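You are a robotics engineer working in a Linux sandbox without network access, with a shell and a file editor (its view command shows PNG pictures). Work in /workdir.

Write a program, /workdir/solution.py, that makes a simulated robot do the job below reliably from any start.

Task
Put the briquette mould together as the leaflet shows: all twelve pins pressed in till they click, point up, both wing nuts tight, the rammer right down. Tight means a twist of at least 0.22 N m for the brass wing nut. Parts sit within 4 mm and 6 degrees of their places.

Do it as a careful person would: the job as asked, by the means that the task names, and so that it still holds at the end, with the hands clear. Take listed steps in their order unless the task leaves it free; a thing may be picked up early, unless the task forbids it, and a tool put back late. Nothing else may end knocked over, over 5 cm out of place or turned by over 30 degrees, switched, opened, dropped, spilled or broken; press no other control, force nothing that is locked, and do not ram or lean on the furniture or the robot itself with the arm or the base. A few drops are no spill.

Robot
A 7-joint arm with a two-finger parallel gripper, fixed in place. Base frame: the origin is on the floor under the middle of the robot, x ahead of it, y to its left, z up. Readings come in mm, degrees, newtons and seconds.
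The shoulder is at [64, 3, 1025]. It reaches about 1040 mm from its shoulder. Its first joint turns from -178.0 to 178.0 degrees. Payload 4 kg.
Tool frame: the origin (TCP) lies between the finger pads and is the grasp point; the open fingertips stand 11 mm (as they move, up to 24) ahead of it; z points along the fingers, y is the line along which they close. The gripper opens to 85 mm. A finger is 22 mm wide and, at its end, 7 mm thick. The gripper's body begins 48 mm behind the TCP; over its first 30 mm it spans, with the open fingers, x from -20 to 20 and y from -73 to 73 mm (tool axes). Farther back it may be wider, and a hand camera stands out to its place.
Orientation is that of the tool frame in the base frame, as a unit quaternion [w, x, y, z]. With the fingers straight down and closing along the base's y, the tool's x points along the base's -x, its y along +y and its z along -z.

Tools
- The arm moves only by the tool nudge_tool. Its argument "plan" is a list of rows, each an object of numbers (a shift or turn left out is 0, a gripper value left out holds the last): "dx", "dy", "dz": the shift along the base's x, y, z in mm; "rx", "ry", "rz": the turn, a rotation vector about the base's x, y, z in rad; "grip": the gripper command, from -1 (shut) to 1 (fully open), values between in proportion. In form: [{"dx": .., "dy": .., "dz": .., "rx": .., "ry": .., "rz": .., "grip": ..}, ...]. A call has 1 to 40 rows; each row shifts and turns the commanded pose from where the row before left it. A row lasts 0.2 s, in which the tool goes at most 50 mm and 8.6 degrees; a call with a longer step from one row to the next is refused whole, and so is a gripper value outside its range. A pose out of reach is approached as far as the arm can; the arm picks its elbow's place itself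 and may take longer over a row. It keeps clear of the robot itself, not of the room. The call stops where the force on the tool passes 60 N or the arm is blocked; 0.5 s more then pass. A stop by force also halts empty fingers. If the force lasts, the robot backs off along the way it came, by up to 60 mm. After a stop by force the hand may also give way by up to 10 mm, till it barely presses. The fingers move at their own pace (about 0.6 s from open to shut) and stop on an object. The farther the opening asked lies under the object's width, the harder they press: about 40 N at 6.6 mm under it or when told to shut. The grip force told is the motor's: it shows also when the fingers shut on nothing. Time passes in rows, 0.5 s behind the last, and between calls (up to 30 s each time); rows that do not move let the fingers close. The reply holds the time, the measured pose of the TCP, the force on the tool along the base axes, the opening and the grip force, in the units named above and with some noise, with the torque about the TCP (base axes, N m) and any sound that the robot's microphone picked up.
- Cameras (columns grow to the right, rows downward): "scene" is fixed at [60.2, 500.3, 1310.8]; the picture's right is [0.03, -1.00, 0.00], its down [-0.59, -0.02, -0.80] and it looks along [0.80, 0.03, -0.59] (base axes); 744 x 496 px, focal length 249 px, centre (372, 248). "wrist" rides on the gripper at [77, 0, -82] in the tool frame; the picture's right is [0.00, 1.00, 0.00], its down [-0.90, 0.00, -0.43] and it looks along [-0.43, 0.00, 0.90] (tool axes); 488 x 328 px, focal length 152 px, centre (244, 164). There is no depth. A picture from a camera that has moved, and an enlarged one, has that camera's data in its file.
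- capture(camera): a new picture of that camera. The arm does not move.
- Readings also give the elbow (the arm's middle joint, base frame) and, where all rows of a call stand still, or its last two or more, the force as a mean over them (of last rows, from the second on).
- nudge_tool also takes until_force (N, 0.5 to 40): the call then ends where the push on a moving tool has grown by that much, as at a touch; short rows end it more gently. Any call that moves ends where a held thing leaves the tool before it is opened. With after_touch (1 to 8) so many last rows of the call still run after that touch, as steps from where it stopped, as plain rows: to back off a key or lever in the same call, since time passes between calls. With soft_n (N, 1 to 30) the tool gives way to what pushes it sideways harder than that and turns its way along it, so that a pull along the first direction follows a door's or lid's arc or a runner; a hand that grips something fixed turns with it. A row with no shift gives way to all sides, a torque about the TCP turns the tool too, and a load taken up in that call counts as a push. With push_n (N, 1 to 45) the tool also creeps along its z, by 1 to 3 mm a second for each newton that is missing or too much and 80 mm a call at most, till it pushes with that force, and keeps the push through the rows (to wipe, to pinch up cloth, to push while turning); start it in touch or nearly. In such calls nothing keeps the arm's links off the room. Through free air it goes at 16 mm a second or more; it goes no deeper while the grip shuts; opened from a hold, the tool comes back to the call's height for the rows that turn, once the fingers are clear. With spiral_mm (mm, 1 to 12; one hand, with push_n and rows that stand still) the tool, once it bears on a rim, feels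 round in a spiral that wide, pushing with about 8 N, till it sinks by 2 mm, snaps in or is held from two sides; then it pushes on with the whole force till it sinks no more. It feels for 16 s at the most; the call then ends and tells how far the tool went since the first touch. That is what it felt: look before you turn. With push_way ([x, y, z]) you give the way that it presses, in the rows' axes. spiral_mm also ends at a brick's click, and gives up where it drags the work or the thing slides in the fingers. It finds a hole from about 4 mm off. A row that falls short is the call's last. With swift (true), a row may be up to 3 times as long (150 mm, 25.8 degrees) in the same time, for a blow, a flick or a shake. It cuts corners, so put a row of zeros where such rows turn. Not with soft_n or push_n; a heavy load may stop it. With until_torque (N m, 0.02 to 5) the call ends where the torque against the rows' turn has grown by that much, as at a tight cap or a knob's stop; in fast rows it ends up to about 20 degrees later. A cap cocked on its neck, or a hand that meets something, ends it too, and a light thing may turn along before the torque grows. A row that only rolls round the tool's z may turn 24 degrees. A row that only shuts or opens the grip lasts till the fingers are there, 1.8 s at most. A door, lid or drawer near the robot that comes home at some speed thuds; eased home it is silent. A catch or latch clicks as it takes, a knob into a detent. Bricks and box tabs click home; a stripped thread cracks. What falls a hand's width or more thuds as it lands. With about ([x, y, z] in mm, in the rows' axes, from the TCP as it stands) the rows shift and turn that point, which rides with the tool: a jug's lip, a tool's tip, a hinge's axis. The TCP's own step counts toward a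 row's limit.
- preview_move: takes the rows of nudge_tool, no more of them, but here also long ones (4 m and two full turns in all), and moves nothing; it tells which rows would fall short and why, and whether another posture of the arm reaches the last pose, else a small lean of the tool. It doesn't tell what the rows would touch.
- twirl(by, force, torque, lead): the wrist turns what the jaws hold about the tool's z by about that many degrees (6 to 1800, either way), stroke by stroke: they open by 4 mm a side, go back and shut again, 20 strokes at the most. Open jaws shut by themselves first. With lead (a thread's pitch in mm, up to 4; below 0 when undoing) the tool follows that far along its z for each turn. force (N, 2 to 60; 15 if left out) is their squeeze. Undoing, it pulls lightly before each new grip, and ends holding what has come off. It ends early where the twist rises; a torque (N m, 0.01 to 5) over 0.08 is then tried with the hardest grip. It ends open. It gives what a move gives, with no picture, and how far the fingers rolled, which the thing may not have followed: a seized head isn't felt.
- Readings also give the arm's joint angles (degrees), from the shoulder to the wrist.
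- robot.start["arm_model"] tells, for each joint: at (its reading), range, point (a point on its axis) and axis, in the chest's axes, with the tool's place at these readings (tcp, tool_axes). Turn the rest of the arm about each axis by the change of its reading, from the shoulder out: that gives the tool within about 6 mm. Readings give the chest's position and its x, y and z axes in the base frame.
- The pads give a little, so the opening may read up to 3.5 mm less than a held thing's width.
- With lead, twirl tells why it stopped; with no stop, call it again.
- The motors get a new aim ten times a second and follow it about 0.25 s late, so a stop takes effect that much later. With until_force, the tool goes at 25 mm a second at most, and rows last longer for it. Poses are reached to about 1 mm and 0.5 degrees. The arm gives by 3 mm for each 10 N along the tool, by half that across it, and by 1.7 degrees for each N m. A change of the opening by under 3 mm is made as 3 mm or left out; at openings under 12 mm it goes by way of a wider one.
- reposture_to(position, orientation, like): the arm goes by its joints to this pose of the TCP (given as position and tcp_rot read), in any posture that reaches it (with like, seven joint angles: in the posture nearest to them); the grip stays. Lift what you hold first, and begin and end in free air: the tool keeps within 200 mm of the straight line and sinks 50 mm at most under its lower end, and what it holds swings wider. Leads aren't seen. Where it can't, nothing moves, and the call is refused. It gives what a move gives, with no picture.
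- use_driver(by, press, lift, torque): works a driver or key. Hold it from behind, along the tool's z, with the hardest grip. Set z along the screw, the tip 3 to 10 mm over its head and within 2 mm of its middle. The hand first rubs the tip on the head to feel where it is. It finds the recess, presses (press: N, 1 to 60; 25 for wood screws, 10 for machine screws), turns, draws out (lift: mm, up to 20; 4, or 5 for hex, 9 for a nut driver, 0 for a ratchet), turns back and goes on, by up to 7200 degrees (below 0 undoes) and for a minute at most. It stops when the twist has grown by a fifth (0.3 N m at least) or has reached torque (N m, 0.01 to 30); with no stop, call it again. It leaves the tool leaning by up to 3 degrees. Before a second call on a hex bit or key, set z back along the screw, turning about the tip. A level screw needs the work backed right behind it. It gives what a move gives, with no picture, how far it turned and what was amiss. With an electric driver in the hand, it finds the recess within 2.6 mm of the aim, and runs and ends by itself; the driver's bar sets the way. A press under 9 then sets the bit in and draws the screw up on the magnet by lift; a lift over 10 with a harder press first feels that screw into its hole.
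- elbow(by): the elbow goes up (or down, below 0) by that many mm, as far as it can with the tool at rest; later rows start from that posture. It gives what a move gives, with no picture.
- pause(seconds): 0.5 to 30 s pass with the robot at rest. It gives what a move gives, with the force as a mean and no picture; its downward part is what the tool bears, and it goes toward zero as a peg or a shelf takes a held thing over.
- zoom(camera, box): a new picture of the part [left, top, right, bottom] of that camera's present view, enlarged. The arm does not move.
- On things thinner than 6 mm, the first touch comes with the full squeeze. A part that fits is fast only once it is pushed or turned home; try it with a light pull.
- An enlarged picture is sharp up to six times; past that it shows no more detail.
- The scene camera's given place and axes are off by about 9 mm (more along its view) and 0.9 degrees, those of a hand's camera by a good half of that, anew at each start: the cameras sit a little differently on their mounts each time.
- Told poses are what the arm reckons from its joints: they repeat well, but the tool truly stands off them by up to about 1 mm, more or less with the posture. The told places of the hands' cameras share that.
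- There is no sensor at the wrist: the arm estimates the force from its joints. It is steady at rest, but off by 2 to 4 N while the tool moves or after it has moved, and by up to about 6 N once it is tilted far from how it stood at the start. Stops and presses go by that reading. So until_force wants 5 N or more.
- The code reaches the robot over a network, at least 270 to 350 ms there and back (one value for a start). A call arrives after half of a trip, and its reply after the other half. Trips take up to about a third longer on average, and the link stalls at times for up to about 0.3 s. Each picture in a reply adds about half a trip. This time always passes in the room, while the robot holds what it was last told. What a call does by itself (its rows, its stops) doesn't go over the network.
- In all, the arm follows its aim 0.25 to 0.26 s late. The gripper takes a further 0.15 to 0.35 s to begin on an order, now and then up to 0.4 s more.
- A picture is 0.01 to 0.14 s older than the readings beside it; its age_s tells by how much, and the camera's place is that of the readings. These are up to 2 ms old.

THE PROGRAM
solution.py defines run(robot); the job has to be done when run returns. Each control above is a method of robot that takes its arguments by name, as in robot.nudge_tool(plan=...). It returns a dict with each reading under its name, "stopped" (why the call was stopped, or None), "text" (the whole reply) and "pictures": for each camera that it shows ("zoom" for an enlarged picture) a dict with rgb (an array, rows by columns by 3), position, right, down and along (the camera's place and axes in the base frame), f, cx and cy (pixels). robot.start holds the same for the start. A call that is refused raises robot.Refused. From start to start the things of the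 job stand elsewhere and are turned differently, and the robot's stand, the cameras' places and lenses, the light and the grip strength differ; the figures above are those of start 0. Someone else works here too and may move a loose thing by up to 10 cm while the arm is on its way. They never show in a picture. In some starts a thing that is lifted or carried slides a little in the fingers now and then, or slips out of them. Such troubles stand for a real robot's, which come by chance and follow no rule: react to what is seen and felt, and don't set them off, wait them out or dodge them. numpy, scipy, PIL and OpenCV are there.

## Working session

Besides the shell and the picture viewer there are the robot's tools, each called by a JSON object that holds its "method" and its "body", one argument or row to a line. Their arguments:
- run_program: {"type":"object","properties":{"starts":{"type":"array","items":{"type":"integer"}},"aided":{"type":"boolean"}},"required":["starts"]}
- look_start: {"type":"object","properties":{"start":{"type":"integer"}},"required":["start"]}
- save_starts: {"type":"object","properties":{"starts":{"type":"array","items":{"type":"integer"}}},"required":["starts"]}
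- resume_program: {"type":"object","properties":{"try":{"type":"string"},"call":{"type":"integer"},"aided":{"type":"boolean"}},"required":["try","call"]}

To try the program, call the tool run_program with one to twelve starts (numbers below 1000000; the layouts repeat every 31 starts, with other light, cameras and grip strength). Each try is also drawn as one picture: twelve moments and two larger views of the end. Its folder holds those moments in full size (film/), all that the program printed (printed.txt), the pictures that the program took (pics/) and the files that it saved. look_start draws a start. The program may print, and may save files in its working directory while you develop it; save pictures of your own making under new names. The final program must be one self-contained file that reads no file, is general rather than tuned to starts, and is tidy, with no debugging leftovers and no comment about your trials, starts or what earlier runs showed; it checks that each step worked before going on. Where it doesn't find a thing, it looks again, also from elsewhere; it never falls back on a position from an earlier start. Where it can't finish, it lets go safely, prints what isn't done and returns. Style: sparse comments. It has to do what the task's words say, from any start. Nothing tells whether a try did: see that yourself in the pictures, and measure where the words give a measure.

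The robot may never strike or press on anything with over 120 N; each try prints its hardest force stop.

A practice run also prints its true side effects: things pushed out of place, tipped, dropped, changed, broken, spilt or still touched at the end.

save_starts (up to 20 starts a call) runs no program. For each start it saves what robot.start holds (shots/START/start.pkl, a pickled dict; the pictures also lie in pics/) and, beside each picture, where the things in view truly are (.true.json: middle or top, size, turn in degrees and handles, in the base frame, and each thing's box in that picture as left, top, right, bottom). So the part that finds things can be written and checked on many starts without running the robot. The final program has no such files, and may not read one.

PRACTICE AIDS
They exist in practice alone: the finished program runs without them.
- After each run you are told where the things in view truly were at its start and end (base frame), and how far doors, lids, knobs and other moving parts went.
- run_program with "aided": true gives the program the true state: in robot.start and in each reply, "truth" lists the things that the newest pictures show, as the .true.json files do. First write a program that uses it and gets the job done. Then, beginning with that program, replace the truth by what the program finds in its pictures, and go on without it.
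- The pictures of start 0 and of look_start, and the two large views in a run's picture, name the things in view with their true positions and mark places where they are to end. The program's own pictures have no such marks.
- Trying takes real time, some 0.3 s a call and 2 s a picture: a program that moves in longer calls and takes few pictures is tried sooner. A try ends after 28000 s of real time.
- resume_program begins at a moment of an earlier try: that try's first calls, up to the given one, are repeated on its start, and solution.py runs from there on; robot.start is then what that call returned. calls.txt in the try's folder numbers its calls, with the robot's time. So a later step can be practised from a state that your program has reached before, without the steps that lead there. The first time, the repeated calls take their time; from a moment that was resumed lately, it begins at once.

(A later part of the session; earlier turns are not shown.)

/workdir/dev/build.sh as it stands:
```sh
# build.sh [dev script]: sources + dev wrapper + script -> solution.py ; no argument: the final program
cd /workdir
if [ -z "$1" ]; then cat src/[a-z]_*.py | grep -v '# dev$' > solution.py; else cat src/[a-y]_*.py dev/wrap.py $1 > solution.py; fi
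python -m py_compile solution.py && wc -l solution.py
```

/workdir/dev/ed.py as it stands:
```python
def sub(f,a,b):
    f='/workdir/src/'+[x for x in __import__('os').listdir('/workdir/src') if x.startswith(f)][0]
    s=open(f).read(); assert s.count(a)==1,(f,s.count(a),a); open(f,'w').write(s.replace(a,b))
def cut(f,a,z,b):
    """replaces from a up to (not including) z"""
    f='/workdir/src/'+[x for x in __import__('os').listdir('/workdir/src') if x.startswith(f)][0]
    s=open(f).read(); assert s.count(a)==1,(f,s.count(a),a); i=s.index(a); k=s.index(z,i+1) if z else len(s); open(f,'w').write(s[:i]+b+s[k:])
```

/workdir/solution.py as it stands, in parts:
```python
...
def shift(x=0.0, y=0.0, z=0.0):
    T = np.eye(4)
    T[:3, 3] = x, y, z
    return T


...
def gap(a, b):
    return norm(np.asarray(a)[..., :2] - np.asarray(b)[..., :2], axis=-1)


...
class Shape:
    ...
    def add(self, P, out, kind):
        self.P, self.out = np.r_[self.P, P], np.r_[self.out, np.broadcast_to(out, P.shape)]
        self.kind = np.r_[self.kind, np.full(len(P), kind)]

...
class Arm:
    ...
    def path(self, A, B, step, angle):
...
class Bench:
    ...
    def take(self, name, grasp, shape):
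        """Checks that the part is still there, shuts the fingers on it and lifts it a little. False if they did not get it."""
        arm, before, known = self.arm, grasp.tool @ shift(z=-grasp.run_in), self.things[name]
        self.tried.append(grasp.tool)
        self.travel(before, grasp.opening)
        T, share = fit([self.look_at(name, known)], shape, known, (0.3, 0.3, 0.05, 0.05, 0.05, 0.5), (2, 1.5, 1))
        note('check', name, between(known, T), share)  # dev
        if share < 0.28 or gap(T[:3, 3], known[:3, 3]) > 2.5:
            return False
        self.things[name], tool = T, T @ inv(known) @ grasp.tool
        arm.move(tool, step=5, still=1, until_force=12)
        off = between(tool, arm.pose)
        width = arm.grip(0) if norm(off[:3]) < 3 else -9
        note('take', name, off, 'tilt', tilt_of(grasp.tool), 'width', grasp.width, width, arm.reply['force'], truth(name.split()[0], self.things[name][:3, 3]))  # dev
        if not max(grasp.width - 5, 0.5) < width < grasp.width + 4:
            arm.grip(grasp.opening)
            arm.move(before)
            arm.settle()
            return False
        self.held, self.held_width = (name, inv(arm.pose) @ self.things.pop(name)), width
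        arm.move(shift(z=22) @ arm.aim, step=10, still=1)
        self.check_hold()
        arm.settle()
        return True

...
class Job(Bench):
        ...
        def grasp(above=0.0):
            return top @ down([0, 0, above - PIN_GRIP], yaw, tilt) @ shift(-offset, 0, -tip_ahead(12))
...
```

```bash
cd /workdir && python - <<'E'
import sys; sys.path.insert(0,'dev')
from ed import *
sub('f_','''        """Checks that the part is still there, shuts the fingers on it and lifts it a little. False if they did not get it."""
        arm, before, known = self.arm, grasp.tool @ shift(z=-grasp.run_in), self.things[name]
''','''        """Checks that the part is still there, shuts the fingers on it and lifts it a little. False if they did not get it.

        The fingers may hide it, so less of it need be seen each time that it has been found there again."""
        arm, before, known = self.arm, grasp.tool @ shift(z=-grasp.run_in), self.things[name]
        again = sum(gap(T[:3, 3], grasp.tool[:3, 3]) < 20 for T in self.tried)
''')
sub('f_','if share < 0.28 or gap(T[:3, 3], known[:3, 3]) > 2.5:','if share < 0.28 - 0.14 * again or gap(T[:3, 3], known[:3, 3]) > 2.5:')
E
sh dev/build.sh; python -m pyflakes solution.py 2>&1 | head; awk 'length>135{print FILENAME": "FNR": "length}' solution.py; grep -n "note(\|truth\|checkpoint\|traceback\|pickle\|open(" solution.py; grep -n "#" solution.py | grep -v "# ----" | head -30; head -30 solution.py
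python - <<'E'
import ast,re
s=open('/workdir/solution.py').read(); t=ast.parse(s)
names=set()
for n in ast.walk(t):
    if isinstance(n,(ast.FunctionDef,ast.ClassDef)): names.add(n.name)
for n in t.body:
    if isinstance(n,ast.Assign):
        for x in ast.walk(n.targets[0]):
            if isinstance(x,ast.Name): names.add(x.id)
    if isinstance(n,(ast.Import,ast.ImportFrom)):
        for a in n.names: names.add(a.asname or a.name)
print([n for n in names if len(re.findall(r'\b'+n+r'\b',s))<2])
E
```

```text
2364 solution.py
python3.13: No module named pyflakes
499:# The room that each part takes up, as convex pieces.
583:# A pin: origin in the middle of its flat end, z toward the point.
720:# A wing nut: origin under its hub, z along the thread, x through the wings.
1009:# For each part: its solid, its finder, its grasps, and the leans from which it comes to stand when it is let go.
"""Assembles the briquette mould: pins, lifter, barrel, wing nuts, rammer. Units: mm, degrees, N."""
from contextlib import suppress
from functools import lru_cache

import cv2
import numpy as np
from numpy.linalg import inv, norm
from scipy import ndimage
from scipy.spatial import ConvexHull
from scipy.spatial.transform import Rotation

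UP = np.array([0.0, 0.0, 1.0])


class Trouble(Exception):
    """A step could not be done."""


class Snag(Trouble):
    """Something went wrong that is worth another try."""


# ---------------------------------------------------------------- poses (4 x 4)

def shift(x=0.0, y=0.0, z=0.0):
    T = np.eye(4)
    T[:3, 3] = x, y, z
    return T


[]
```

{"method": "run_program", "body": {
  "starts": [100,101,102,103,104,105,106,107,108,109,110,111]
}}

```text
start 100: the program ran to its end; ended at 1411 s after 639 calls; force stops 0; side effects: none; picture: runs/045_start100/film.png
truly, at the start (base frame, mm): briquette lifter middle [689.0, 202.0, 767.0], turned -45.0 degrees; mould barrel middle [946.0, 167.0, 784.0], turned 155.0 degrees; coal rammer middle [507.0, 651.0, 805.0], turned 73.0 degrees; core pin middle [286.0, 527.0, 789.0], turned -45.0 degrees; core pin middle [317.0, 496.0, 789.0], turned -45.0 degrees; core pin middle [348.0, 465.0, 789.0], turned -45.0 degrees; core pin middle [380.0, 434.0, 789.0], turned -45.0 degrees; core pin middle [322.0, 562.0, 789.0], turned -45.0 degrees; core pin middle [353.0, 531.0, 789.0], turned -45.0 degrees; core pin middle [384.0, 500.0, 789.0], turned -45.0 degrees; core pin middle [415.0, 469.0, 789.0], turned -45.0 degrees; core pin middle [357.0, 598.0, 789.0], turned -45.0 degrees; core pin middle [388.0, 567.0, 789.0], turned -45.0 degrees; core pin middle [419.0, 535.0, 789.0], turned -45.0 degrees; core pin middle [450.0, 504.0, 789.0], turned -45.0 degrees; brass wing nut middle [787.0, 53.0, 755.0], turned 131.0 degrees
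truly, at the end (base frame, mm): briquette lifter middle [537.0, 354.0, 787.0], turned -45.0 degrees; mould barrel middle [539.0, 354.0, 809.0], turned 134.0 degrees; coal rammer middle [536.0, 353.0, 830.0], turned 45.0 degrees; core pin middle [551.0, 320.0, 793.0], turned -49.0 degrees; core pin middle [551.0, 388.0, 793.0], turned -43.0 degrees; core pin middle [522.0, 354.0, 794.0], turned -45.0 degrees; core pin middle [553.0, 354.0, 793.0], turned -44.0 degrees; core pin middle [523.0, 320.0, 794.0], turned -42.0 degrees; core pin middle [524.0, 388.0, 793.0], turned -49.0 degrees; core pin middle [537.0, 339.0, 793.0], turned -46.0 degrees; core pin middle [537.0, 369.0, 793.0], turned -45.0 degrees; core pin middle [504.0, 340.0, 794.0], turned -50.0 degrees; core pin middle [504.0, 368.0, 793.0], turned -42.0 degrees; core pin middle [571.0, 340.0, 793.0], turned -42.0 degrees; core pin middle [571.0, 368.0, 793.0], turned -49.0 degrees; brass wing nut middle [594.0, 297.0, 858.0], turned 74.0 degrees
The mould is assembled.

start 101: the program ran to its end; ended at 1482 s after 652 calls; force stops 0; side effects: none; picture: runs/045_start101/film.png
truly, at the start (base frame, mm): briquette lifter middle [738.0, 184.0, 767.0], turned 34.0 degrees; mould barrel middle [1020.0, 150.0, 784.0], turned -38.0 degrees; coal rammer middle [601.0, 626.0, 805.0], turned -96.0 degrees; core pin middle [357.0, 527.0, 789.0], turned -45.0 degrees; core pin middle [388.0, 496.0, 789.0], turned -45.0 degrees; core pin middle [419.0, 465.0, 789.0], turned -45.0 degrees; core pin middle [450.0, 434.0, 789.0], turned -45.0 degrees; core pin middle [392.0, 562.0, 789.0], turned -45.0 degrees; core pin middle [423.0, 531.0, 789.0], turned -45.0 degrees; core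 pin middle [454.0, 500.0, 789.0], turned -45.0 degrees; core pin middle [486.0, 469.0, 789.0], turned -45.0 degrees; core pin middle [428.0, 598.0, 789.0], turned -45.0 degrees; core pin middle [459.0, 567.0, 789.0], turned -45.0 degrees; core pin middle [490.0, 535.0, 789.0], turned -45.0 degrees; core pin middle [521.0, 504.0, 789.0], turned -45.0 degrees; brass wing nut middle [811.0, -12.0, 745.0], turned 112.0 degrees
truly, at the end (base frame, mm): briquette lifter middle [608.0, 354.0, 787.0], turned -45.0 degrees; mould barrel middle [608.0, 353.0, 809.0], turned -45.0 degrees; coal rammer middle [607.0, 354.0, 830.0], turned -136.0 degrees; core pin middle [621.0, 320.0, 793.0], turned -46.0 degrees; core pin middle [641.0, 367.0, 793.0], turned -47.0 degrees; core pin middle [592.0, 354.0, 794.0], turned -45.0 degrees; core pin middle [623.0, 354.0, 793.0], turned -45.0 degrees; core pin middle [593.0, 320.0, 793.0], turned -42.0 degrees; core pin middle [641.0, 339.0, 793.0], turned -44.0 degrees; core pin middle [607.0, 338.0, 793.0], turned -45.0 degrees; core pin middle [608.0, 369.0, 793.0], turned -46.0 degrees; core pin middle [574.0, 340.0, 794.0], turned -81.0 degrees; core pin middle [574.0, 368.0, 793.0], turned -42.0 degrees; core pin middle [594.0, 387.0, 794.0], turned -47.0 degrees; core pin middle [622.0, 387.0, 793.0], turned -44.0 degrees; brass wing nut middle [664.0, 297.0, 858.0], turned 69.0 degrees
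The mould is assembled.

start 102: the program ran to its end; ended at 1388 s after 630 calls; force stops 0; side effects: none; picture: runs/045_start102/film.png
truly, at the start (base frame, mm): briquette lifter middle [654.0, 237.0, 767.0], turned -45.0 degrees; mould barrel middle [849.0, 247.0, 784.0], turned -45.0 degrees; coal rammer middle [449.0, 685.0, 805.0], turned -121.0 degrees; core pin middle [251.0, 562.0, 789.0], turned -45.0 degrees; core pin middle [282.0, 531.0, 789.0], turned -45.0 degrees; core pin middle [313.0, 500.0, 789.0], turned -45.0 degrees; core pin middle [344.0, 469.0, 789.0], turned -45.0 degrees; core pin middle [286.0, 598.0, 789.0], turned -45.0 degrees; core pin middle [317.0, 566.0, 789.0], turned -45.0 degrees; core pin middle [349.0, 535.0, 789.0], turned -45.0 degrees; core pin middle [380.0, 504.0, 789.0], turned -45.0 degrees; core pin middle [322.0, 633.0, 789.0], turned -45.0 degrees; core pin middle [353.0, 602.0, 789.0], turned -45.0 degrees; core pin middle [384.0, 571.0, 789.0], turned -45.0 degrees; core pin middle [415.0, 540.0, 789.0], turned -45.0 degrees; brass wing nut middle [665.0, 31.0, 743.0], turned 98.0 degrees
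truly, at the end (base frame, mm): briquette lifter middle [501.0, 389.0, 787.0], turned -45.0 degrees; mould barrel middle [502.0, 390.0, 809.0], turned -46.0 degrees; coal rammer middle [502.0, 389.0, 830.0], turned -136.0 degrees; core pin middle [516.0, 356.0, 793.0], turned -48.0 degrees; core pin middle [516.0, 423.0, 793.0], turned -43.0 degrees; core pin middle [487.0, 390.0, 793.0], turned -45.0 degrees; core pin middle [517.0, 390.0, 793.0], turned -45.0 degrees; core pin middle [488.0, 356.0, 794.0], turned -41.0 degrees; core pin middle [488.0, 424.0, 793.0], turned -48.0 degrees; core pin middle [536.0, 404.0, 793.0], turned -48.0 degrees; core pin middle [502.0, 405.0, 793.0], turned -45.0 degrees; core pin middle [468.0, 404.0, 793.0], turned -42.0 degrees; core pin middle [536.0, 376.0, 793.0], turned -42.0 degrees; core pin middle [502.0, 375.0, 793.0], turned -45.0 degrees; brass wing nut middle [558.0, 333.0, 858.0], turned -57.0 degrees; brass wing nut middle [446.0, 447.0, 858.0], turned -154.0 degrees
The mould is assembled.

start 103: the program ran to its end; ended at 1413 s after 640 calls; force stops 0; side effects: none; picture: runs/045_start103/film.png
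truly, at the start (base frame, mm): briquette lifter middle [689.0, 202.0, 767.0], turned -45.0 degrees; mould barrel middle [918.0, 187.0, 784.0], turned -36.0 degrees; coal rammer middle [455.0, 641.0, 805.0], turned -171.0 degrees; core pin middle [286.0, 527.0, 789.0], turned -45.0 degrees; core pin middle [317.0, 496.0, 789.0], turned -45.0 degrees; core pin middle [348.0, 465.0, 789.0], turned -45.0 degrees; core pin middle [380.0, 434.0, 789.0], turned -45.0 degrees; core pin middle [322.0, 562.0, 789.0], turned -45.0 degrees; core pin middle [353.0, 531.0, 789.0], turned -45.0 degrees; core pin middle [384.0, 500.0, 789.0], turned -45.0 degrees; core pin middle [415.0, 469.0, 789.0], turned -45.0 degrees; core pin middle [357.0, 598.0, 789.0], turned -45.0 degrees; core pin middle [388.0, 567.0, 789.0], turned -45.0 degrees; core pin middle [419.0, 535.0, 789.0], turned -45.0 degrees; core pin middle [450.0, 504.0, 789.0], turned -45.0 degrees; brass wing nut middle [691.0, 17.0, 743.0], turned 161.0 degrees
truly, at the end (base frame, mm): briquette lifter middle [537.0, 354.0, 787.0], turned -45.0 degrees; mould barrel middle [538.0, 354.0, 809.0], turned -45.0 degrees; coal rammer middle [537.0, 354.0, 830.0], turned 135.0 degrees; core pin middle [551.0, 320.0, 793.0], turned -47.0 degrees; core pin middle [552.0, 388.0, 793.0], turned -43.0 degrees; core pin middle [522.0, 354.0, 794.0], turned -45.0 degrees; core pin middle [553.0, 354.0, 793.0], turned -45.0 degrees; core pin middle [523.0, 320.0, 794.0], turned -42.0 degrees; core pin middle [524.0, 388.0, 793.0], turned -47.0 degrees; core pin middle [537.0, 339.0, 793.0], turned -46.0 degrees; core pin middle [538.0, 369.0, 794.0], turned -46.0 degrees; core pin middle [504.0, 340.0, 794.0], turned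 -48.0 degrees; core pin middle [504.0, 368.0, 794.0], turned -42.0 degrees; core pin middle [571.0, 340.0, 793.0], turned -43.0 degrees; core pin middle [571.0, 368.0, 793.0], turned -47.0 degrees; brass wing nut middle [481.0, 411.0, 858.0], turned -110.0 degrees
The mould is assembled.

start 104: the program ran to its end; ended at 1281 s after 583 calls; force stops 0; side effects: none; picture: runs/045_start104/film.png
truly, at the start (base frame, mm): briquette lifter middle [595.0, 182.0, 767.0], turned 58.0 degrees; mould barrel middle [860.0, 206.0, 784.0], turned -39.0 degrees; coal rammer middle [389.0, 646.0, 805.0], turned 146.0 degrees; core pin middle [215.0, 527.0, 789.0], turned -45.0 degrees; core pin middle [247.0, 496.0, 789.0], turned -45.0 degrees; core pin middle [278.0, 465.0, 789.0], turned -45.0 degrees; core pin middle [309.0, 434.0, 789.0], turned -45.0 degrees; core pin middle [251.0, 562.0, 789.0], turned -45.0 degrees; core pin middle [282.0, 531.0, 789.0], turned -45.0 degrees; core pin middle [313.0, 500.0, 789.0], turned -45.0 degrees; core pin middle [344.0, 469.0, 789.0], turned -45.0 degrees; core pin middle [286.0, 598.0, 789.0], turned -45.0 degrees; core pin middle [317.0, 567.0, 789.0], turned -45.0 degrees; core pin middle [348.0, 535.0, 789.0], turned -45.0 degrees; core pin middle [380.0, 504.0, 789.0], turned -45.0 degrees; brass wing nut middle [665.0, 28.0, 755.0], turned 151.0 degrees
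truly, at the end (base frame, mm): briquette lifter middle [467.0, 354.0, 787.0], turned -45.0 degrees; mould barrel middle [467.0, 353.0, 809.0], turned -46.0 degrees; coal rammer middle [466.0, 353.0, 830.0], turned 135.0 degrees; core pin middle [480.0, 320.0, 793.0], turned -46.0 degrees; core pin middle [481.0, 387.0, 793.0], turned -45.0 degrees; core pin middle [451.0, 354.0, 793.0], turned -45.0 degrees; core pin middle [482.0, 354.0, 793.0], turned -45.0 degrees; core pin middle [452.0, 320.0, 793.0], turned -44.0 degrees; core pin middle [453.0, 387.0, 793.0], turned -53.0 degrees; core pin middle [500.0, 368.0, 793.0], turned -46.0 degrees; core pin middle [467.0, 369.0, 793.0], turned -45.0 degrees; core pin middle [433.0, 340.0, 794.0], turned -47.0 degrees; core pin middle [433.0, 368.0, 793.0], turned -44.0 degrees; core pin middle [500.0, 340.0, 793.0], turned -44.0 degrees; core pin middle [466.0, 339.0, 793.0], turned -45.0 degrees; brass wing nut middle [410.0, 410.0, 858.0], turned -111.0 degrees
The mould is assembled.

start 105: the program ran to its end; ended at 1388 s after 624 calls; force stops 0; side effects: none; picture: runs/045_start105/film.png
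truly, at the start (base frame, mm): briquette lifter middle [689.0, 272.0, 767.0], turned -45.0 degrees; mould barrel middle [888.0, 216.0, 784.0], turned -88.0 degrees; coal rammer middle [484.0, 670.0, 805.0], turned -54.0 degrees; core pin middle [286.0, 598.0, 789.0], turned -45.0 degrees; core pin middle [317.0, 566.0, 789.0], turned -45.0 degrees; core pin middle [349.0, 535.0, 789.0], turned -45.0 degrees; core pin middle [380.0, 504.0, 789.0], turned -45.0 degrees; core pin middle [322.0, 633.0, 789.0], turned -45.0 degrees; core pin middle [353.0, 602.0, 789.0], turned -45.0 degrees; core pin middle [384.0, 571.0, 789.0], turned -45.0 degrees; core pin middle [415.0, 540.0, 789.0], turned -45.0 degrees; core pin middle [357.0, 668.0, 789.0], turned -45.0 degrees; core pin middle [388.0, 637.0, 789.0], turned -45.0 degrees; core pin middle [419.0, 606.0, 789.0], turned -45.0 degrees; core pin middle [450.0, 575.0, 789.0], turned -45.0 degrees; brass wing nut middle [751.0, 129.0, 755.0], turned -55.0 degrees
truly, at the end (base frame, mm): briquette lifter middle [536.0, 424.0, 787.0], turned -45.0 degrees; mould barrel middle [537.0, 425.0, 809.0], turned 134.0 degrees; coal rammer middle [536.0, 424.0, 830.0], turned -45.0 degrees; core pin middle [551.0, 390.0, 793.0], turned -54.0 degrees; core pin middle [551.0, 458.0, 793.0], turned -44.0 degrees; core pin middle [522.0, 424.0, 793.0], turned -45.0 degrees; core pin middle [552.0, 424.0, 793.0], turned -45.0 degrees; core pin middle [523.0, 391.0, 794.0], turned -41.0 degrees; core pin middle [523.0, 458.0, 793.0], turned -47.0 degrees; core pin middle [537.0, 409.0, 793.0], turned -46.0 degrees; core pin middle [537.0, 439.0, 793.0], turned -46.0 degrees; core pin middle [503.0, 410.0, 793.0], turned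 -87.0 degrees; core pin middle [503.0, 438.0, 793.0], turned -130.0 degrees; core pin middle [571.0, 410.0, 793.0], turned -127.0 degrees; core pin middle [571.0, 438.0, 793.0], turned 13.0 degrees; brass wing nut middle [593.0, 367.0, 858.0], turned 90.0 degrees
The mould is assembled.

start 106: the program ran to its end; ended at 1385 s after 592 calls; force stops 0; side effects: none; picture: runs/045_start106/film.png
truly, at the start (base frame, mm): briquette lifter middle [583.0, 237.0, 767.0], turned -45.0 degrees; mould barrel middle [778.0, 248.0, 784.0], turned -45.0 degrees; coal rammer middle [391.0, 704.0, 805.0], turned -101.0 degrees; core pin middle [180.0, 562.0, 789.0], turned -45.0 degrees; core pin middle [211.0, 531.0, 789.0], turned -45.0 degrees; core pin middle [242.0, 500.0, 789.0], turned -45.0 degrees; core pin middle [273.0, 469.0, 789.0], turned -45.0 degrees; core pin middle [215.0, 598.0, 789.0], turned -45.0 degrees; core pin middle [247.0, 566.0, 789.0], turned -45.0 degrees; core pin middle [278.0, 535.0, 789.0], turned -45.0 degrees; core pin middle [309.0, 504.0, 789.0], turned -45.0 degrees; core pin middle [251.0, 633.0, 789.0], turned -45.0 degrees; core pin middle [282.0, 602.0, 789.0], turned -45.0 degrees; core pin middle [313.0, 571.0, 789.0], turned -45.0 degrees; core pin middle [344.0, 540.0, 789.0], turned -45.0 degrees; brass wing nut middle [610.0, 74.0, 755.0], turned -131.0 degrees
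truly, at the end (base frame, mm): briquette lifter middle [431.0, 389.0, 787.0], turned 135.0 degrees; mould barrel middle [431.0, 388.0, 809.0], turned 135.0 degrees; coal rammer middle [430.0, 388.0, 830.0], turned -135.0 degrees; core pin middle [444.0, 354.0, 793.0], turned -46.0 degrees; core pin middle [444.0, 422.0, 793.0], turned -44.0 degrees; core pin middle [415.0, 388.0, 793.0], turned -45.0 degrees; core pin middle [446.0, 388.0, 793.0], turned -45.0 degrees; core pin middle [416.0, 354.0, 793.0], turned -44.0 degrees; core pin middle [416.0, 422.0, 793.0], turned -46.0 degrees; core pin middle [464.0, 402.0, 794.0], turned -46.0 degrees; core pin middle [430.0, 403.0, 793.0], turned -45.0 degrees; core pin middle [397.0, 374.0, 794.0], turned -48.0 degrees; core pin middle [397.0, 402.0, 793.0], turned -44.0 degrees; core pin middle [464.0, 374.0, 793.0], turned -44.0 degrees; core pin middle [430.0, 373.0, 793.0], turned -45.0 degrees; brass wing nut middle [487.0, 332.0, 858.0], turned 68.0 degrees
The mould is assembled.

start 107: the program ran to its end; ended at 1394 s after 606 calls; force stops 0; side effects: none; picture: runs/045_start107/film.png
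truly, at the start (base frame, mm): briquette lifter middle [544.0, 173.0, 767.0], turned -149.0 degrees; mould barrel middle [778.0, 248.0, 784.0], turned -45.0 degrees; coal rammer middle [402.0, 639.0, 805.0], turned 67.0 degrees; core pin middle [180.0, 562.0, 789.0], turned -45.0 degrees; core pin middle [211.0, 531.0, 789.0], turned -45.0 degrees; core pin middle [242.0, 500.0, 789.0], turned -45.0 degrees; core pin middle [273.0, 469.0, 789.0], turned -45.0 degrees; core pin middle [215.0, 598.0, 789.0], turned -45.0 degrees; core pin middle [247.0, 566.0, 789.0], turned -45.0 degrees; core pin middle [278.0, 535.0, 789.0], turned -45.0 degrees; core pin middle [309.0, 504.0, 789.0], turned -45.0 degrees; core pin middle [251.0, 633.0, 789.0], turned -45.0 degrees; core pin middle [282.0, 602.0, 789.0], turned -45.0 degrees; core pin middle [313.0, 571.0, 789.0], turned -45.0 degrees; core pin middle [344.0, 540.0, 789.0], turned -45.0 degrees; brass wing nut middle [731.0, 60.0, 755.0], turned -120.0 degrees
truly, at the end (base frame, mm): briquette lifter middle [431.0, 390.0, 787.0], turned -45.0 degrees; mould barrel middle [431.0, 391.0, 809.0], turned 135.0 degrees; coal rammer middle [431.0, 389.0, 830.0], turned 45.0 degrees; core pin middle [445.0, 356.0, 793.0], turned -48.0 degrees; core pin middle [445.0, 424.0, 793.0], turned -42.0 degrees; core pin middle [416.0, 390.0, 794.0], turned -45.0 degrees; core pin middle [446.0, 390.0, 793.0], turned -45.0 degrees; core pin middle [417.0, 356.0, 794.0], turned -41.0 degrees; core pin middle [417.0, 424.0, 793.0], turned -49.0 degrees; core pin middle [465.0, 404.0, 794.0], turned -49.0 degrees; core pin middle [431.0, 405.0, 793.0], turned -46.0 degrees; core pin middle [397.0, 376.0, 794.0], turned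 -50.0 degrees; core pin middle [397.0, 404.0, 793.0], turned -42.0 degrees; core pin middle [465.0, 376.0, 793.0], turned -42.0 degrees; core pin middle [431.0, 375.0, 794.0], turned -45.0 degrees; brass wing nut middle [487.0, 333.0, 858.0], turned 128.0 degrees
The mould is assembled.

start 108: the program ran to its end; ended at 1281 s after 573 calls; force stops 0; side effects: none; picture: runs/045_start108/film.png
truly, at the start (base frame, mm): briquette lifter middle [666.0, 344.0, 767.0], turned 118.0 degrees; mould barrel middle [843.0, 239.0, 784.0], turned 75.0 degrees; coal rammer middle [412.0, 677.0, 805.0], turned -134.0 degrees; core pin middle [215.0, 598.0, 789.0], turned -45.0 degrees; core pin middle [247.0, 566.0, 789.0], turned -45.0 degrees; core pin middle [278.0, 535.0, 789.0], turned -45.0 degrees; core pin middle [309.0, 504.0, 789.0], turned -45.0 degrees; core pin middle [251.0, 633.0, 789.0], turned -45.0 degrees; core pin middle [282.0, 602.0, 789.0], turned -45.0 degrees; core pin middle [313.0, 571.0, 789.0], turned -45.0 degrees; core pin middle [344.0, 540.0, 789.0], turned -45.0 degrees; core pin middle [286.0, 668.0, 789.0], turned -45.0 degrees; core pin middle [317.0, 637.0, 789.0], turned -45.0 degrees; core pin middle [348.0, 606.0, 789.0], turned -45.0 degrees; core pin middle [379.0, 575.0, 789.0], turned -45.0 degrees; brass wing nut middle [665.0, 54.0, 744.0], turned 59.0 degrees
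truly, at the end (base frame, mm): briquette lifter middle [467.0, 425.0, 787.0], turned 135.0 degrees; mould barrel middle [467.0, 425.0, 809.0], turned 135.0 degrees; coal rammer middle [466.0, 424.0, 830.0], turned -135.0 degrees; core pin middle [481.0, 391.0, 793.0], turned -48.0 degrees; core pin middle [481.0, 458.0, 793.0], turned -44.0 degrees; core pin middle [452.0, 425.0, 794.0], turned -45.0 degrees; core pin middle [482.0, 425.0, 793.0], turned -45.0 degrees; core pin middle [453.0, 391.0, 794.0], turned -43.0 degrees; core pin middle [453.0, 458.0, 793.0], turned -47.0 degrees; core pin middle [500.0, 438.0, 793.0], turned -46.0 degrees; core pin middle [467.0, 440.0, 793.0], turned -45.0 degrees; core pin middle [433.0, 411.0, 794.0], turned -91.0 degrees; core pin middle [433.0, 439.0, 794.0], turned -42.0 degrees; core pin middle [500.0, 411.0, 793.0], turned -44.0 degrees; core pin middle [467.0, 409.0, 793.0], turned -46.0 degrees; brass wing nut middle [410.0, 481.0, 858.0], turned 63.0 degrees
The mould is assembled.

start 109: the program ran to its end; ended at 2023 s after 932 calls; force stops 0; side effects: none; picture: runs/045_start109/film.png
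truly, at the start (base frame, mm): briquette lifter middle [583.0, 308.0, 767.0], turned -45.0 degrees; mould barrel middle [778.0, 319.0, 784.0], turned -45.0 degrees; coal rammer middle [372.0, 774.0, 805.0], turned -165.0 degrees; core pin middle [180.0, 633.0, 789.0], turned -45.0 degrees; core pin middle [211.0, 602.0, 789.0], turned -45.0 degrees; core pin middle [242.0, 571.0, 789.0], turned -45.0 degrees; core pin middle [273.0, 540.0, 789.0], turned -45.0 degrees; core pin middle [215.0, 668.0, 789.0], turned -45.0 degrees; core pin middle [247.0, 637.0, 789.0], turned -45.0 degrees; core pin middle [278.0, 606.0, 789.0], turned -45.0 degrees; core pin middle [309.0, 575.0, 789.0], turned -45.0 degrees; core pin middle [251.0, 704.0, 789.0], turned -45.0 degrees; core pin middle [282.0, 673.0, 789.0], turned -45.0 degrees; core pin middle [313.0, 641.0, 789.0], turned -45.0 degrees; core pin middle [344.0, 610.0, 789.0], turned -45.0 degrees; brass wing nut middle [575.0, 133.0, 743.0], turned 96.0 degrees
truly, at the end (base frame, mm): briquette lifter middle [431.0, 460.0, 787.0], turned 135.0 degrees; mould barrel middle [431.0, 459.0, 809.0], turned 135.0 degrees; coal rammer middle [431.0, 459.0, 830.0], turned 135.0 degrees; core pin middle [445.0, 426.0, 794.0], turned -44.0 degrees; core pin middle [445.0, 494.0, 794.0], turned -42.0 degrees; core pin middle [416.0, 460.0, 794.0], turned -45.0 degrees; core pin middle [447.0, 460.0, 794.0], turned -45.0 degrees; core pin middle [418.0, 426.0, 794.0], turned 50.0 degrees; core pin middle [417.0, 494.0, 794.0], turned -49.0 degrees; core pin middle [465.0, 474.0, 794.0], turned -47.0 degrees; core pin middle [431.0, 475.0, 794.0], turned -45.0 degrees; core pin middle [398.0, 474.0, 794.0], turned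 -142.0 degrees; core pin middle [465.0, 446.0, 794.0], turned -42.0 degrees; core pin middle [431.0, 445.0, 794.0], turned -45.0 degrees; brass wing nut middle [375.0, 516.0, 858.0], turned -78.0 degrees; brass wing nut middle [488.0, 403.0, 858.0], turned 73.0 degrees
Trying again: a pin did not find its hole.
The mould is assembled.

start 110: the program ran to its end; ended at 1485 s after 685 calls; force stops 0; side effects: none; picture: runs/045_start110/film.png
truly, at the start (base frame, mm): briquette lifter middle [643.0, 233.0, 767.0], turned -135.0 degrees; mould barrel middle [837.0, 181.0, 784.0], turned 35.0 degrees; coal rammer middle [458.0, 618.0, 805.0], turned 168.0 degrees; core pin middle [215.0, 527.0, 789.0], turned -45.0 degrees; core pin middle [247.0, 496.0, 789.0], turned -45.0 degrees; core pin middle [278.0, 465.0, 789.0], turned -45.0 degrees; core pin middle [309.0, 434.0, 789.0], turned -45.0 degrees; core pin middle [251.0, 562.0, 789.0], turned -45.0 degrees; core pin middle [282.0, 531.0, 789.0], turned -45.0 degrees; core pin middle [313.0, 500.0, 789.0], turned -45.0 degrees; core pin middle [344.0, 469.0, 789.0], turned -45.0 degrees; core pin middle [286.0, 598.0, 789.0], turned -45.0 degrees; core pin middle [317.0, 567.0, 789.0], turned -45.0 degrees; core pin middle [348.0, 535.0, 789.0], turned -45.0 degrees; core pin middle [380.0, 504.0, 789.0], turned -45.0 degrees; brass wing nut middle [600.0, 43.0, 743.0], turned 5.0 degrees
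truly, at the end (base frame, mm): briquette lifter middle [466.0, 354.0, 787.0], turned 135.0 degrees; mould barrel middle [467.0, 355.0, 811.0], turned -46.0 degrees; coal rammer middle [458.0, 618.0, 805.0], turned 168.0 degrees; core pin middle [480.0, 321.0, 793.0], turned -47.0 degrees; core pin middle [480.0, 388.0, 793.0], turned -45.0 degrees; core pin middle [451.0, 354.0, 793.0], turned -46.0 degrees; core pin middle [481.0, 354.0, 793.0], turned -45.0 degrees; core pin middle [452.0, 321.0, 794.0], turned -43.0 degrees; core pin middle [453.0, 388.0, 793.0], turned -47.0 degrees; core pin middle [500.0, 368.0, 793.0], turned -48.0 degrees; core pin middle [466.0, 370.0, 793.0], turned -46.0 degrees; core pin middle [433.0, 341.0, 793.0], turned -48.0 degrees; core pin middle [433.0, 369.0, 793.0], turned -20.0 degrees; core pin middle [500.0, 340.0, 793.0], turned -44.0 degrees; core pin middle [466.0, 339.0, 793.0], turned -46.0 degrees; brass wing nut middle [410.0, 411.0, 862.0], turned 59.0 degrees
Trying again: the pin 6 slipped from the fingers.
Trying again: the nut 0 slipped from the fingers.
Could not tighten the second wing nut: a wing nut does not get tight on the barrel's ear.
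Not done: tighten the second wing nut; tighten the first wing nut; check the second wing nut; push the rammer right down.

start 111: the program ran to its end; ended at 1377 s after 617 calls; force stops 0; side effects: none; picture: runs/045_start111/film.png
truly, at the start (base frame, mm): briquette lifter middle [689.0, 272.0, 767.0], turned -45.0 degrees; mould barrel middle [952.0, 244.0, 784.0], turned 143.0 degrees; coal rammer middle [517.0, 704.0, 805.0], turned -127.0 degrees; core pin middle [286.0, 598.0, 789.0], turned -45.0 degrees; core pin middle [317.0, 566.0, 789.0], turned -45.0 degrees; core pin middle [349.0, 535.0, 789.0], turned -45.0 degrees; core pin middle [380.0, 504.0, 789.0], turned -45.0 degrees; core pin middle [322.0, 633.0, 789.0], turned -45.0 degrees; core pin middle [353.0, 602.0, 789.0], turned -45.0 degrees; core pin middle [384.0, 571.0, 789.0], turned -45.0 degrees; core pin middle [415.0, 540.0, 789.0], turned -45.0 degrees; core pin middle [357.0, 668.0, 789.0], turned -45.0 degrees; core pin middle [388.0, 637.0, 789.0], turned -45.0 degrees; core pin middle [419.0, 606.0, 789.0], turned -45.0 degrees; core pin middle [450.0, 575.0, 789.0], turned -45.0 degrees; brass wing nut middle [771.0, 115.0, 755.0], turned 128.0 degrees
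truly, at the end (base frame, mm): briquette lifter middle [538.0, 425.0, 787.0], turned -45.0 degrees; mould barrel middle [539.0, 426.0, 809.0], turned 135.0 degrees; coal rammer middle [538.0, 425.0, 830.0], turned -135.0 degrees; core pin middle [552.0, 391.0, 793.0], turned -48.0 degrees; core pin middle [552.0, 459.0, 793.0], turned -44.0 degrees; core pin middle [523.0, 425.0, 793.0], turned -46.0 degrees; core pin middle [553.0, 425.0, 793.0], turned -45.0 degrees; core pin middle [524.0, 391.0, 794.0], turned -42.0 degrees; core pin middle [524.0, 459.0, 793.0], turned -48.0 degrees; core pin middle [538.0, 410.0, 794.0], turned -46.0 degrees; core pin middle [538.0, 440.0, 793.0], turned -46.0 degrees; core pin middle [504.0, 411.0, 794.0], turned -86.0 degrees; core pin middle [504.0, 439.0, 793.0], turned -131.0 degrees; core pin middle [572.0, 411.0, 793.0], turned -127.0 degrees; core pin middle [572.0, 439.0, 793.0], turned 14.0 degrees; brass wing nut middle [594.0, 368.0, 858.0], turned 124.0 degrees
The mould is assembled.
```

```bash
cd /workdir && cp solution.py /tmp/final_v2.py; ls runs/045_start110; sed -n 1,3p runs/045_start110/calls.txt | cut -c1-250; tail -n +300 runs/045_start110/calls.txt | cut -c1-110 | awk 'NR%1==0' | head -400 | awk '{printf "%s | ", $0; if (NR%3==0) print ""}' | cut -c1-330 | head -135
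```

```text
calls.txt
film
film.png
pics
printed.txt
solution.py
1 7.4 s reposture_to
2 9.5 s nudge_tool
3 9.8 s capture
300 663.7 s zoom | 301 665.5 s nudge_tool | 302 667.1 s nudge_tool | 
303 668.4 s nudge_tool | 304 674.0 s nudge_tool | 305 674.4 s zoom | 
306 676.1 s nudge_tool | 307 679.1 s nudge_tool | 308 680.9 s nudge_tool | 
309 682.7 s nudge_tool | 310 684.1 s nudge_tool | 311 686.4 s nudge_tool | 
312 686.6 s zoom | 313 689.0 s nudge_tool | 314 689.4 s zoom | 
315 692.6 s nudge_tool | 316 692.9 s zoom | 317 697.1 s nudge_tool | 
318 697.5 s zoom | 319 700.7 s nudge_tool | 320 701.0 s zoom | 
321 703.6 s nudge_tool | 322 705.2 s nudge_tool | 323 706.9 s nudge_tool | 
324 707.1 s zoom | 325 712.8 s nudge_tool | 326 713.0 s zoom | 
327 713.5 s zoom | 328 714.9 s nudge_tool | 329 718.9 s nudge_tool | 
330 720.4 s nudge_tool | 331 722.6 s nudge_tool | 332 725.4 s nudge_tool | 
333 725.7 s zoom | 334 729.9 s nudge_tool | 335 730.2 s zoom | 
336 734.5 s nudge_tool | 337 734.8 s zoom | 338 738.8 s nudge_tool | 
339 739.3 s zoom | 340 743.5 s nudge_tool | 341 743.8 s zoom | 
342 748.3 s nudge_tool | 343 748.6 s zoom | 344 753.0 s nudge_tool | 
345 753.4 s zoom | 346 757.4 s nudge_tool | 347 757.7 s zoom | 
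348 761.9 s nudge_tool | 349 762.2 s zoom | 350 766.6 s nudge_tool | 
351 766.9 s zoom | 352 771.4 s nudge_tool | 353 771.7 s zoom | 
354 775.3 s nudge_tool | 355 775.7 s zoom | 356 778.8 s nudge_tool | 
357 779.1 s zoom | 358 783.3 s nudge_tool | 359 783.6 s zoom | 
360 786.5 s nudge_tool | 361 786.8 s zoom | 362 789.7 s nudge_tool | 
363 791.3 s nudge_tool | 364 793.7 s nudge_tool | 365 794.0 s zoom | 
366 802.1 s nudge_tool | 367 802.5 s zoom | 368 803.0 s zoom | 
369 804.3 s nudge_tool | 370 807.5 s nudge_tool | 371 807.8 s zoom | 
372 809.2 s nudge_tool | 373 811.8 s nudge_tool | 374 813.2 s nudge_tool | 
375 815.0 s nudge_tool | 376 818.0 s nudge_tool | 377 818.4 s zoom | 
378 822.6 s nudge_tool | 379 822.9 s zoom | 380 826.1 s nudge_tool | 
381 826.5 s zoom | 382 831.5 s nudge_tool | 383 831.8 s zoom | 
384 836.0 s nudge_tool | 385 836.3 s zoom | 386 840.6 s nudge_tool | 
387 841.0 s zoom | 388 852.6 s nudge_tool | 389 852.9 s zoom | 
390 855.8 s nudge_tool | 391 857.4 s nudge_tool | 392 859.2 s nudge_tool | 
393 860.4 s nudge_tool | 394 861.9 s nudge_tool | 395 866.0 s nudge_tool | 
396 866.3 s zoom | 397 869.5 s nudge_tool | 398 869.8 s zoom | 
399 873.6 s nudge_tool | 400 873.9 s zoom | 401 878.3 s nudge_tool | 
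402 878.6 s zoom | 403 883.0 s nudge_tool | 404 883.3 s zoom | 
405 887.7 s nudge_tool | 406 888.0 s zoom | 407 890.6 s nudge_tool | 
408 892.3 s nudge_tool | 409 893.9 s nudge_tool | 410 901.2 s nudge_tool | 
411 901.5 s zoom | 412 902.9 s nudge_tool | 413 904.6 s nudge_tool | 
414 908.9 s nudge_tool | 415 910.5 s nudge_tool | 416 911.8 s nudge_tool | 
417 913.5 s nudge_tool | 418 913.8 s zoom | 419 917.8 s nudge_tool | 
420 919.0 s nudge_tool | 421 920.9 s nudge_tool | 422 925.2 s nudge_tool | 
423 926.8 s nudge_tool | 424 927.2 s zoom | 425 931.3 s nudge_tool | 
426 932.5 s nudge_tool | 427 934.5 s nudge_tool | 428 938.7 s nudge_tool | 
429 940.9 s nudge_tool | 430 941.2 s zoom | 431 945.7 s nudge_tool | 
432 946.9 s nudge_tool | 433 948.9 s nudge_tool | 434 953.1 s nudge_tool | 
435 955.0 s nudge_tool | 436 955.3 s zoom | 437 959.7 s nudge_tool | 
438 961.0 s nudge_tool | 439 963.0 s nudge_tool | 440 967.2 s nudge_tool | 
441 968.8 s nudge_tool | 442 969.1 s zoom | 443 973.6 s nudge_tool | 
444 974.8 s nudge_tool | 445 976.8 s nudge_tool | 446 981.1 s nudge_tool | 
447 982.9 s nudge_tool | 448 983.2 s zoom | 449 987.7 s nudge_tool | 
450 988.9 s nudge_tool | 451 990.9 s nudge_tool | 452 995.1 s nudge_tool | 
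453 997.0 s nudge_tool | 454 997.4 s zoom | 455 1001.8 s nudge_tool | 
456 1003.0 s nudge_tool | 457 1004.8 s nudge_tool | 458 1009.0 s nudge_tool | 
459 1010.7 s nudge_tool | 460 1011.0 s zoom | 461 1015.6 s nudge_tool | 
462 1016.8 s nudge_tool | 463 1018.8 s nudge_tool | 464 1023.0 s nudge_tool | 
465 1025.1 s nudge_tool | 466 1025.5 s zoom | 467 1030.1 s nudge_tool | 
468 1031.3 s nudge_tool | 469 1033.3 s nudge_tool | 470 1037.5 s nudge_tool | 
471 1039.3 s nudge_tool | 472 1039.7 s zoom | 473 1044.1 s nudge_tool | 
474 1045.3 s nudge_tool | 475 1047.5 s nudge_tool | 476 1051.7 s nudge_tool | 
477 1053.5 s nudge_tool | 478 1053.9 s zoom | 479 1058.4 s nudge_tool | 
480 1059.5 s nudge_tool | 481 1061.4 s nudge_tool | 482 1065.6 s nudge_tool | 
483 1067.8 s nudge_tool | 484 1068.2 s zoom | 485 1072.6 s nudge_tool | 
486 1073.8 s nudge_tool | 487 1075.8 s nudge_tool | 488 1080.8 s nudge_tool | 
489 1082.4 s nudge_tool | 490 1082.7 s zoom | 491 1087.2 s nudge_tool | 
492 1088.5 s nudge_tool | 493 1090.5 s nudge_tool | 494 1092.9 s nudge_tool | 
495 1094.7 s nudge_tool | 496 1096.1 s nudge_tool | 497 1097.9 s nudge_tool | 
498 1102.3 s reposture_to | 499 1104.4 s nudge_tool | 500 1104.8 s zoom | 
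501 1109.5 s nudge_tool | 502 1109.9 s zoom | 503 1114.3 s nudge_tool | 
504 1114.7 s zoom | 505 1119.0 s nudge_tool | 506 1119.3 s zoom | 
507 1131.0 s nudge_tool | 508 1131.3 s zoom | 509 1134.0 s nudge_tool | 
510 1135.6 s nudge_tool | 511 1137.2 s nudge_tool | 512 1137.5 s zoom | 
513 1146.9 s nudge_tool | 514 1151.3 s nudge_tool | 515 1152.6 s nudge_tool | 
516 1154.8 s nudge_tool | 517 1156.4 s nudge_tool | 518 1158.0 s nudge_tool | 
519 1163.5 s nudge_tool | 520 1165.1 s nudge_tool | 521 1184.5 s reposture_to | 
522 1186.4 s nudge_tool | 523 1186.7 s zoom | 524 1191.0 s nudge_tool | 
525 1191.4 s zoom | 526 1195.6 s nudge_tool | 527 1195.9 s zoom | 
528 1200.3 s nudge_tool | 529 1200.7 s zoom | 530 1208.5 s nudge_tool | 
531 1208.8 s zoom | 532 1211.5 s nudge_tool | 533 1213.2 s nudge_tool | 
534 1214.8 s nudge_tool | 535 1223.7 s nudge_tool | 536 1224.0 s zoom | 
537 1225.3 s nudge_tool | 538 1227.4 s nudge_tool | 539 1231.6 s nudge_tool | 
540 1233.5 s nudge_tool | 541 1234.7 s nudge_tool | 542 1236.5 s nudge_tool | 
543 1236.9 s zoom | 544 1240.8 s nudge_tool | 545 1242.0 s nudge_tool | 
546 1243.8 s nudge_tool | 547 1248.1 s nudge_tool | 548 1250.2 s nudge_tool | 
549 1250.6 s zoom | 550 1254.8 s nudge_tool | 551 1256.0 s nudge_tool | 
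552 1257.7 s nudge_tool | 553 1261.9 s nudge_tool | 554 1263.7 s nudge_tool | 
555 1264.1 s zoom | 556 1268.3 s nudge_tool | 557 1269.6 s nudge_tool | 
558 1271.4 s nudge_tool | 559 1275.9 s nudge_tool | 560 1277.7 s nudge_tool | 
561 1279.2 s nudge_tool | 562 1281.8 s nudge_tool | 563 1283.4 s nudge_tool | 
564 1287.5 s reposture_to | 565 1289.4 s nudge_tool | 566 1289.7 s zoom | 
567 1292.9 s nudge_tool | 568 1294.1 s nudge_tool | 569 1294.4 s zoom | 
570 1298.8 s nudge_tool | 571 1300.0 s nudge_tool | 572 1301.8 s nudge_tool | 
573 1305.9 s nudge_tool | 574 1307.9 s nudge_tool | 575 1309.7 s nudge_tool | 
576 1311.5 s nudge_tool | 577 1313.3 s nudge_tool | 578 1313.6 s zoom | 
579 1315.4 s nudge_tool | 580 1316.6 s nudge_tool | 581 1318.3 s nudge_tool | 
582 1321.3 s nudge_tool | 583 1323.1 s nudge_tool | 584 1324.9 s nudge_tool | 
585 1326.7 s nudge_tool | 586 1328.3 s nudge_tool | 587 1328.7 s zoom | 
588 1330.5 s nudge_tool | 589 1331.8 s nudge_tool | 590 1333.6 s nudge_tool | 
591 1336.7 s nudge_tool | 592 1338.6 s nudge_tool | 593 1340.4 s nudge_tool | 
594 1342.2 s nudge_tool | 595 1344.1 s nudge_tool | 596 1344.4 s zoom | 
597 1346.2 s nudge_tool | 598 1347.5 s nudge_tool | 599 1349.3 s nudge_tool | 
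600 1352.4 s nudge_tool | 601 1354.3 s nudge_tool | 602 1356.1 s nudge_tool | 
603 1357.9 s nudge_tool | 604 1359.8 s nudge_tool | 605 1361.5 s nudge_tool | 
606 1361.9 s zoom | 607 1366.7 s nudge_tool | 608 1367.9 s nudge_tool | 
609 1369.7 s nudge_tool | 610 1372.8 s nudge_tool | 611 1374.7 s nudge_tool | 
612 1376.5 s nudge_tool | 613 1378.3 s nudge_tool | 614 1380.1 s nudge_tool | 
615 1380.5 s zoom | 616 1382.3 s nudge_tool | 617 1383.5 s nudge_tool | 
618 1385.4 s nudge_tool | 619 1388.9 s nudge_tool | 620 1390.8 s nudge_tool | 
621 1392.6 s nudge_tool | 622 1394.4 s nudge_tool | 623 1396.2 s nudge_tool | 
624 1398.0 s nudge_tool | 625 1399.6 s nudge_tool | 626 1400.0 s zoom | 
627 1401.8 s nudge_tool | 628 1403.1 s nudge_tool | 629 1404.9 s nudge_tool | 
630 1407.8 s nudge_tool | 631 1409.7 s nudge_tool | 632 1411.3 s nudge_tool | 
633 1413.1 s nudge_tool | 634 1413.4 s zoom | 635 1414.8 s nudge_tool | 
636 1415.1 s zoom | 637 1417.0 s nudge_tool | 638 1418.2 s nudge_tool | 
639 1420.0 s nudge_tool | 640 1421.9 s nudge_tool | 641 1423.8 s nudge_tool | 
642 1425.3 s nudge_tool | 643 1427.0 s nudge_tool | 644 1427.3 s zoom | 
645 1428.7 s nudge_tool | 646 1429.0 s zoom | 647 1430.8 s nudge_tool | 
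648 1432.0 s nudge_tool | 649 1433.9 s nudge_tool | 650 1435.8 s nudge_tool | 
651 1437.6 s nudge_tool | 652 1439.2 s nudge_tool | 653 1440.8 s nudge_tool | 
654 1441.1 s zoom | 655 1442.5 s nudge_tool | 656 1442.8 s zoom | 
657 1444.6 s nudge_tool | 658 1445.9 s nudge_tool | 659 1447.8 s nudge_tool | 
660 1449.7 s nudge_tool | 661 1451.5 s nudge_tool | 662 1453.2 s nudge_tool | 
663 1454.8 s nudge_tool | 664 1455.2 s zoom | 665 1456.6 s nudge_tool | 
666 1456.9 s zoom | 667 1458.8 s nudge_tool | 668 1460.0 s nudge_tool | 
669 1461.7 s nudge_tool | 670 1463.5 s nudge_tool | 671 1465.4 s nudge_tool | 
672 1467.0 s nudge_tool | 673 1468.8 s nudge_tool | 674 1469.1 s zoom | 
675 1470.5 s nudge_tool | 676 1470.8 s zoom | 677 1472.8 s nudge_tool | 
678 1474.0 s nudge_tool | 679 1475.7 s nudge_tool | 680 1477.5 s nudge_tool | 
681 1479.4 s nudge_tool | 682 1481.0 s nudge_tool | 683 1482.8 s nudge_tool | 
684 1483.1 s zoom | 685 1484.8 s nudge_tool | 
```

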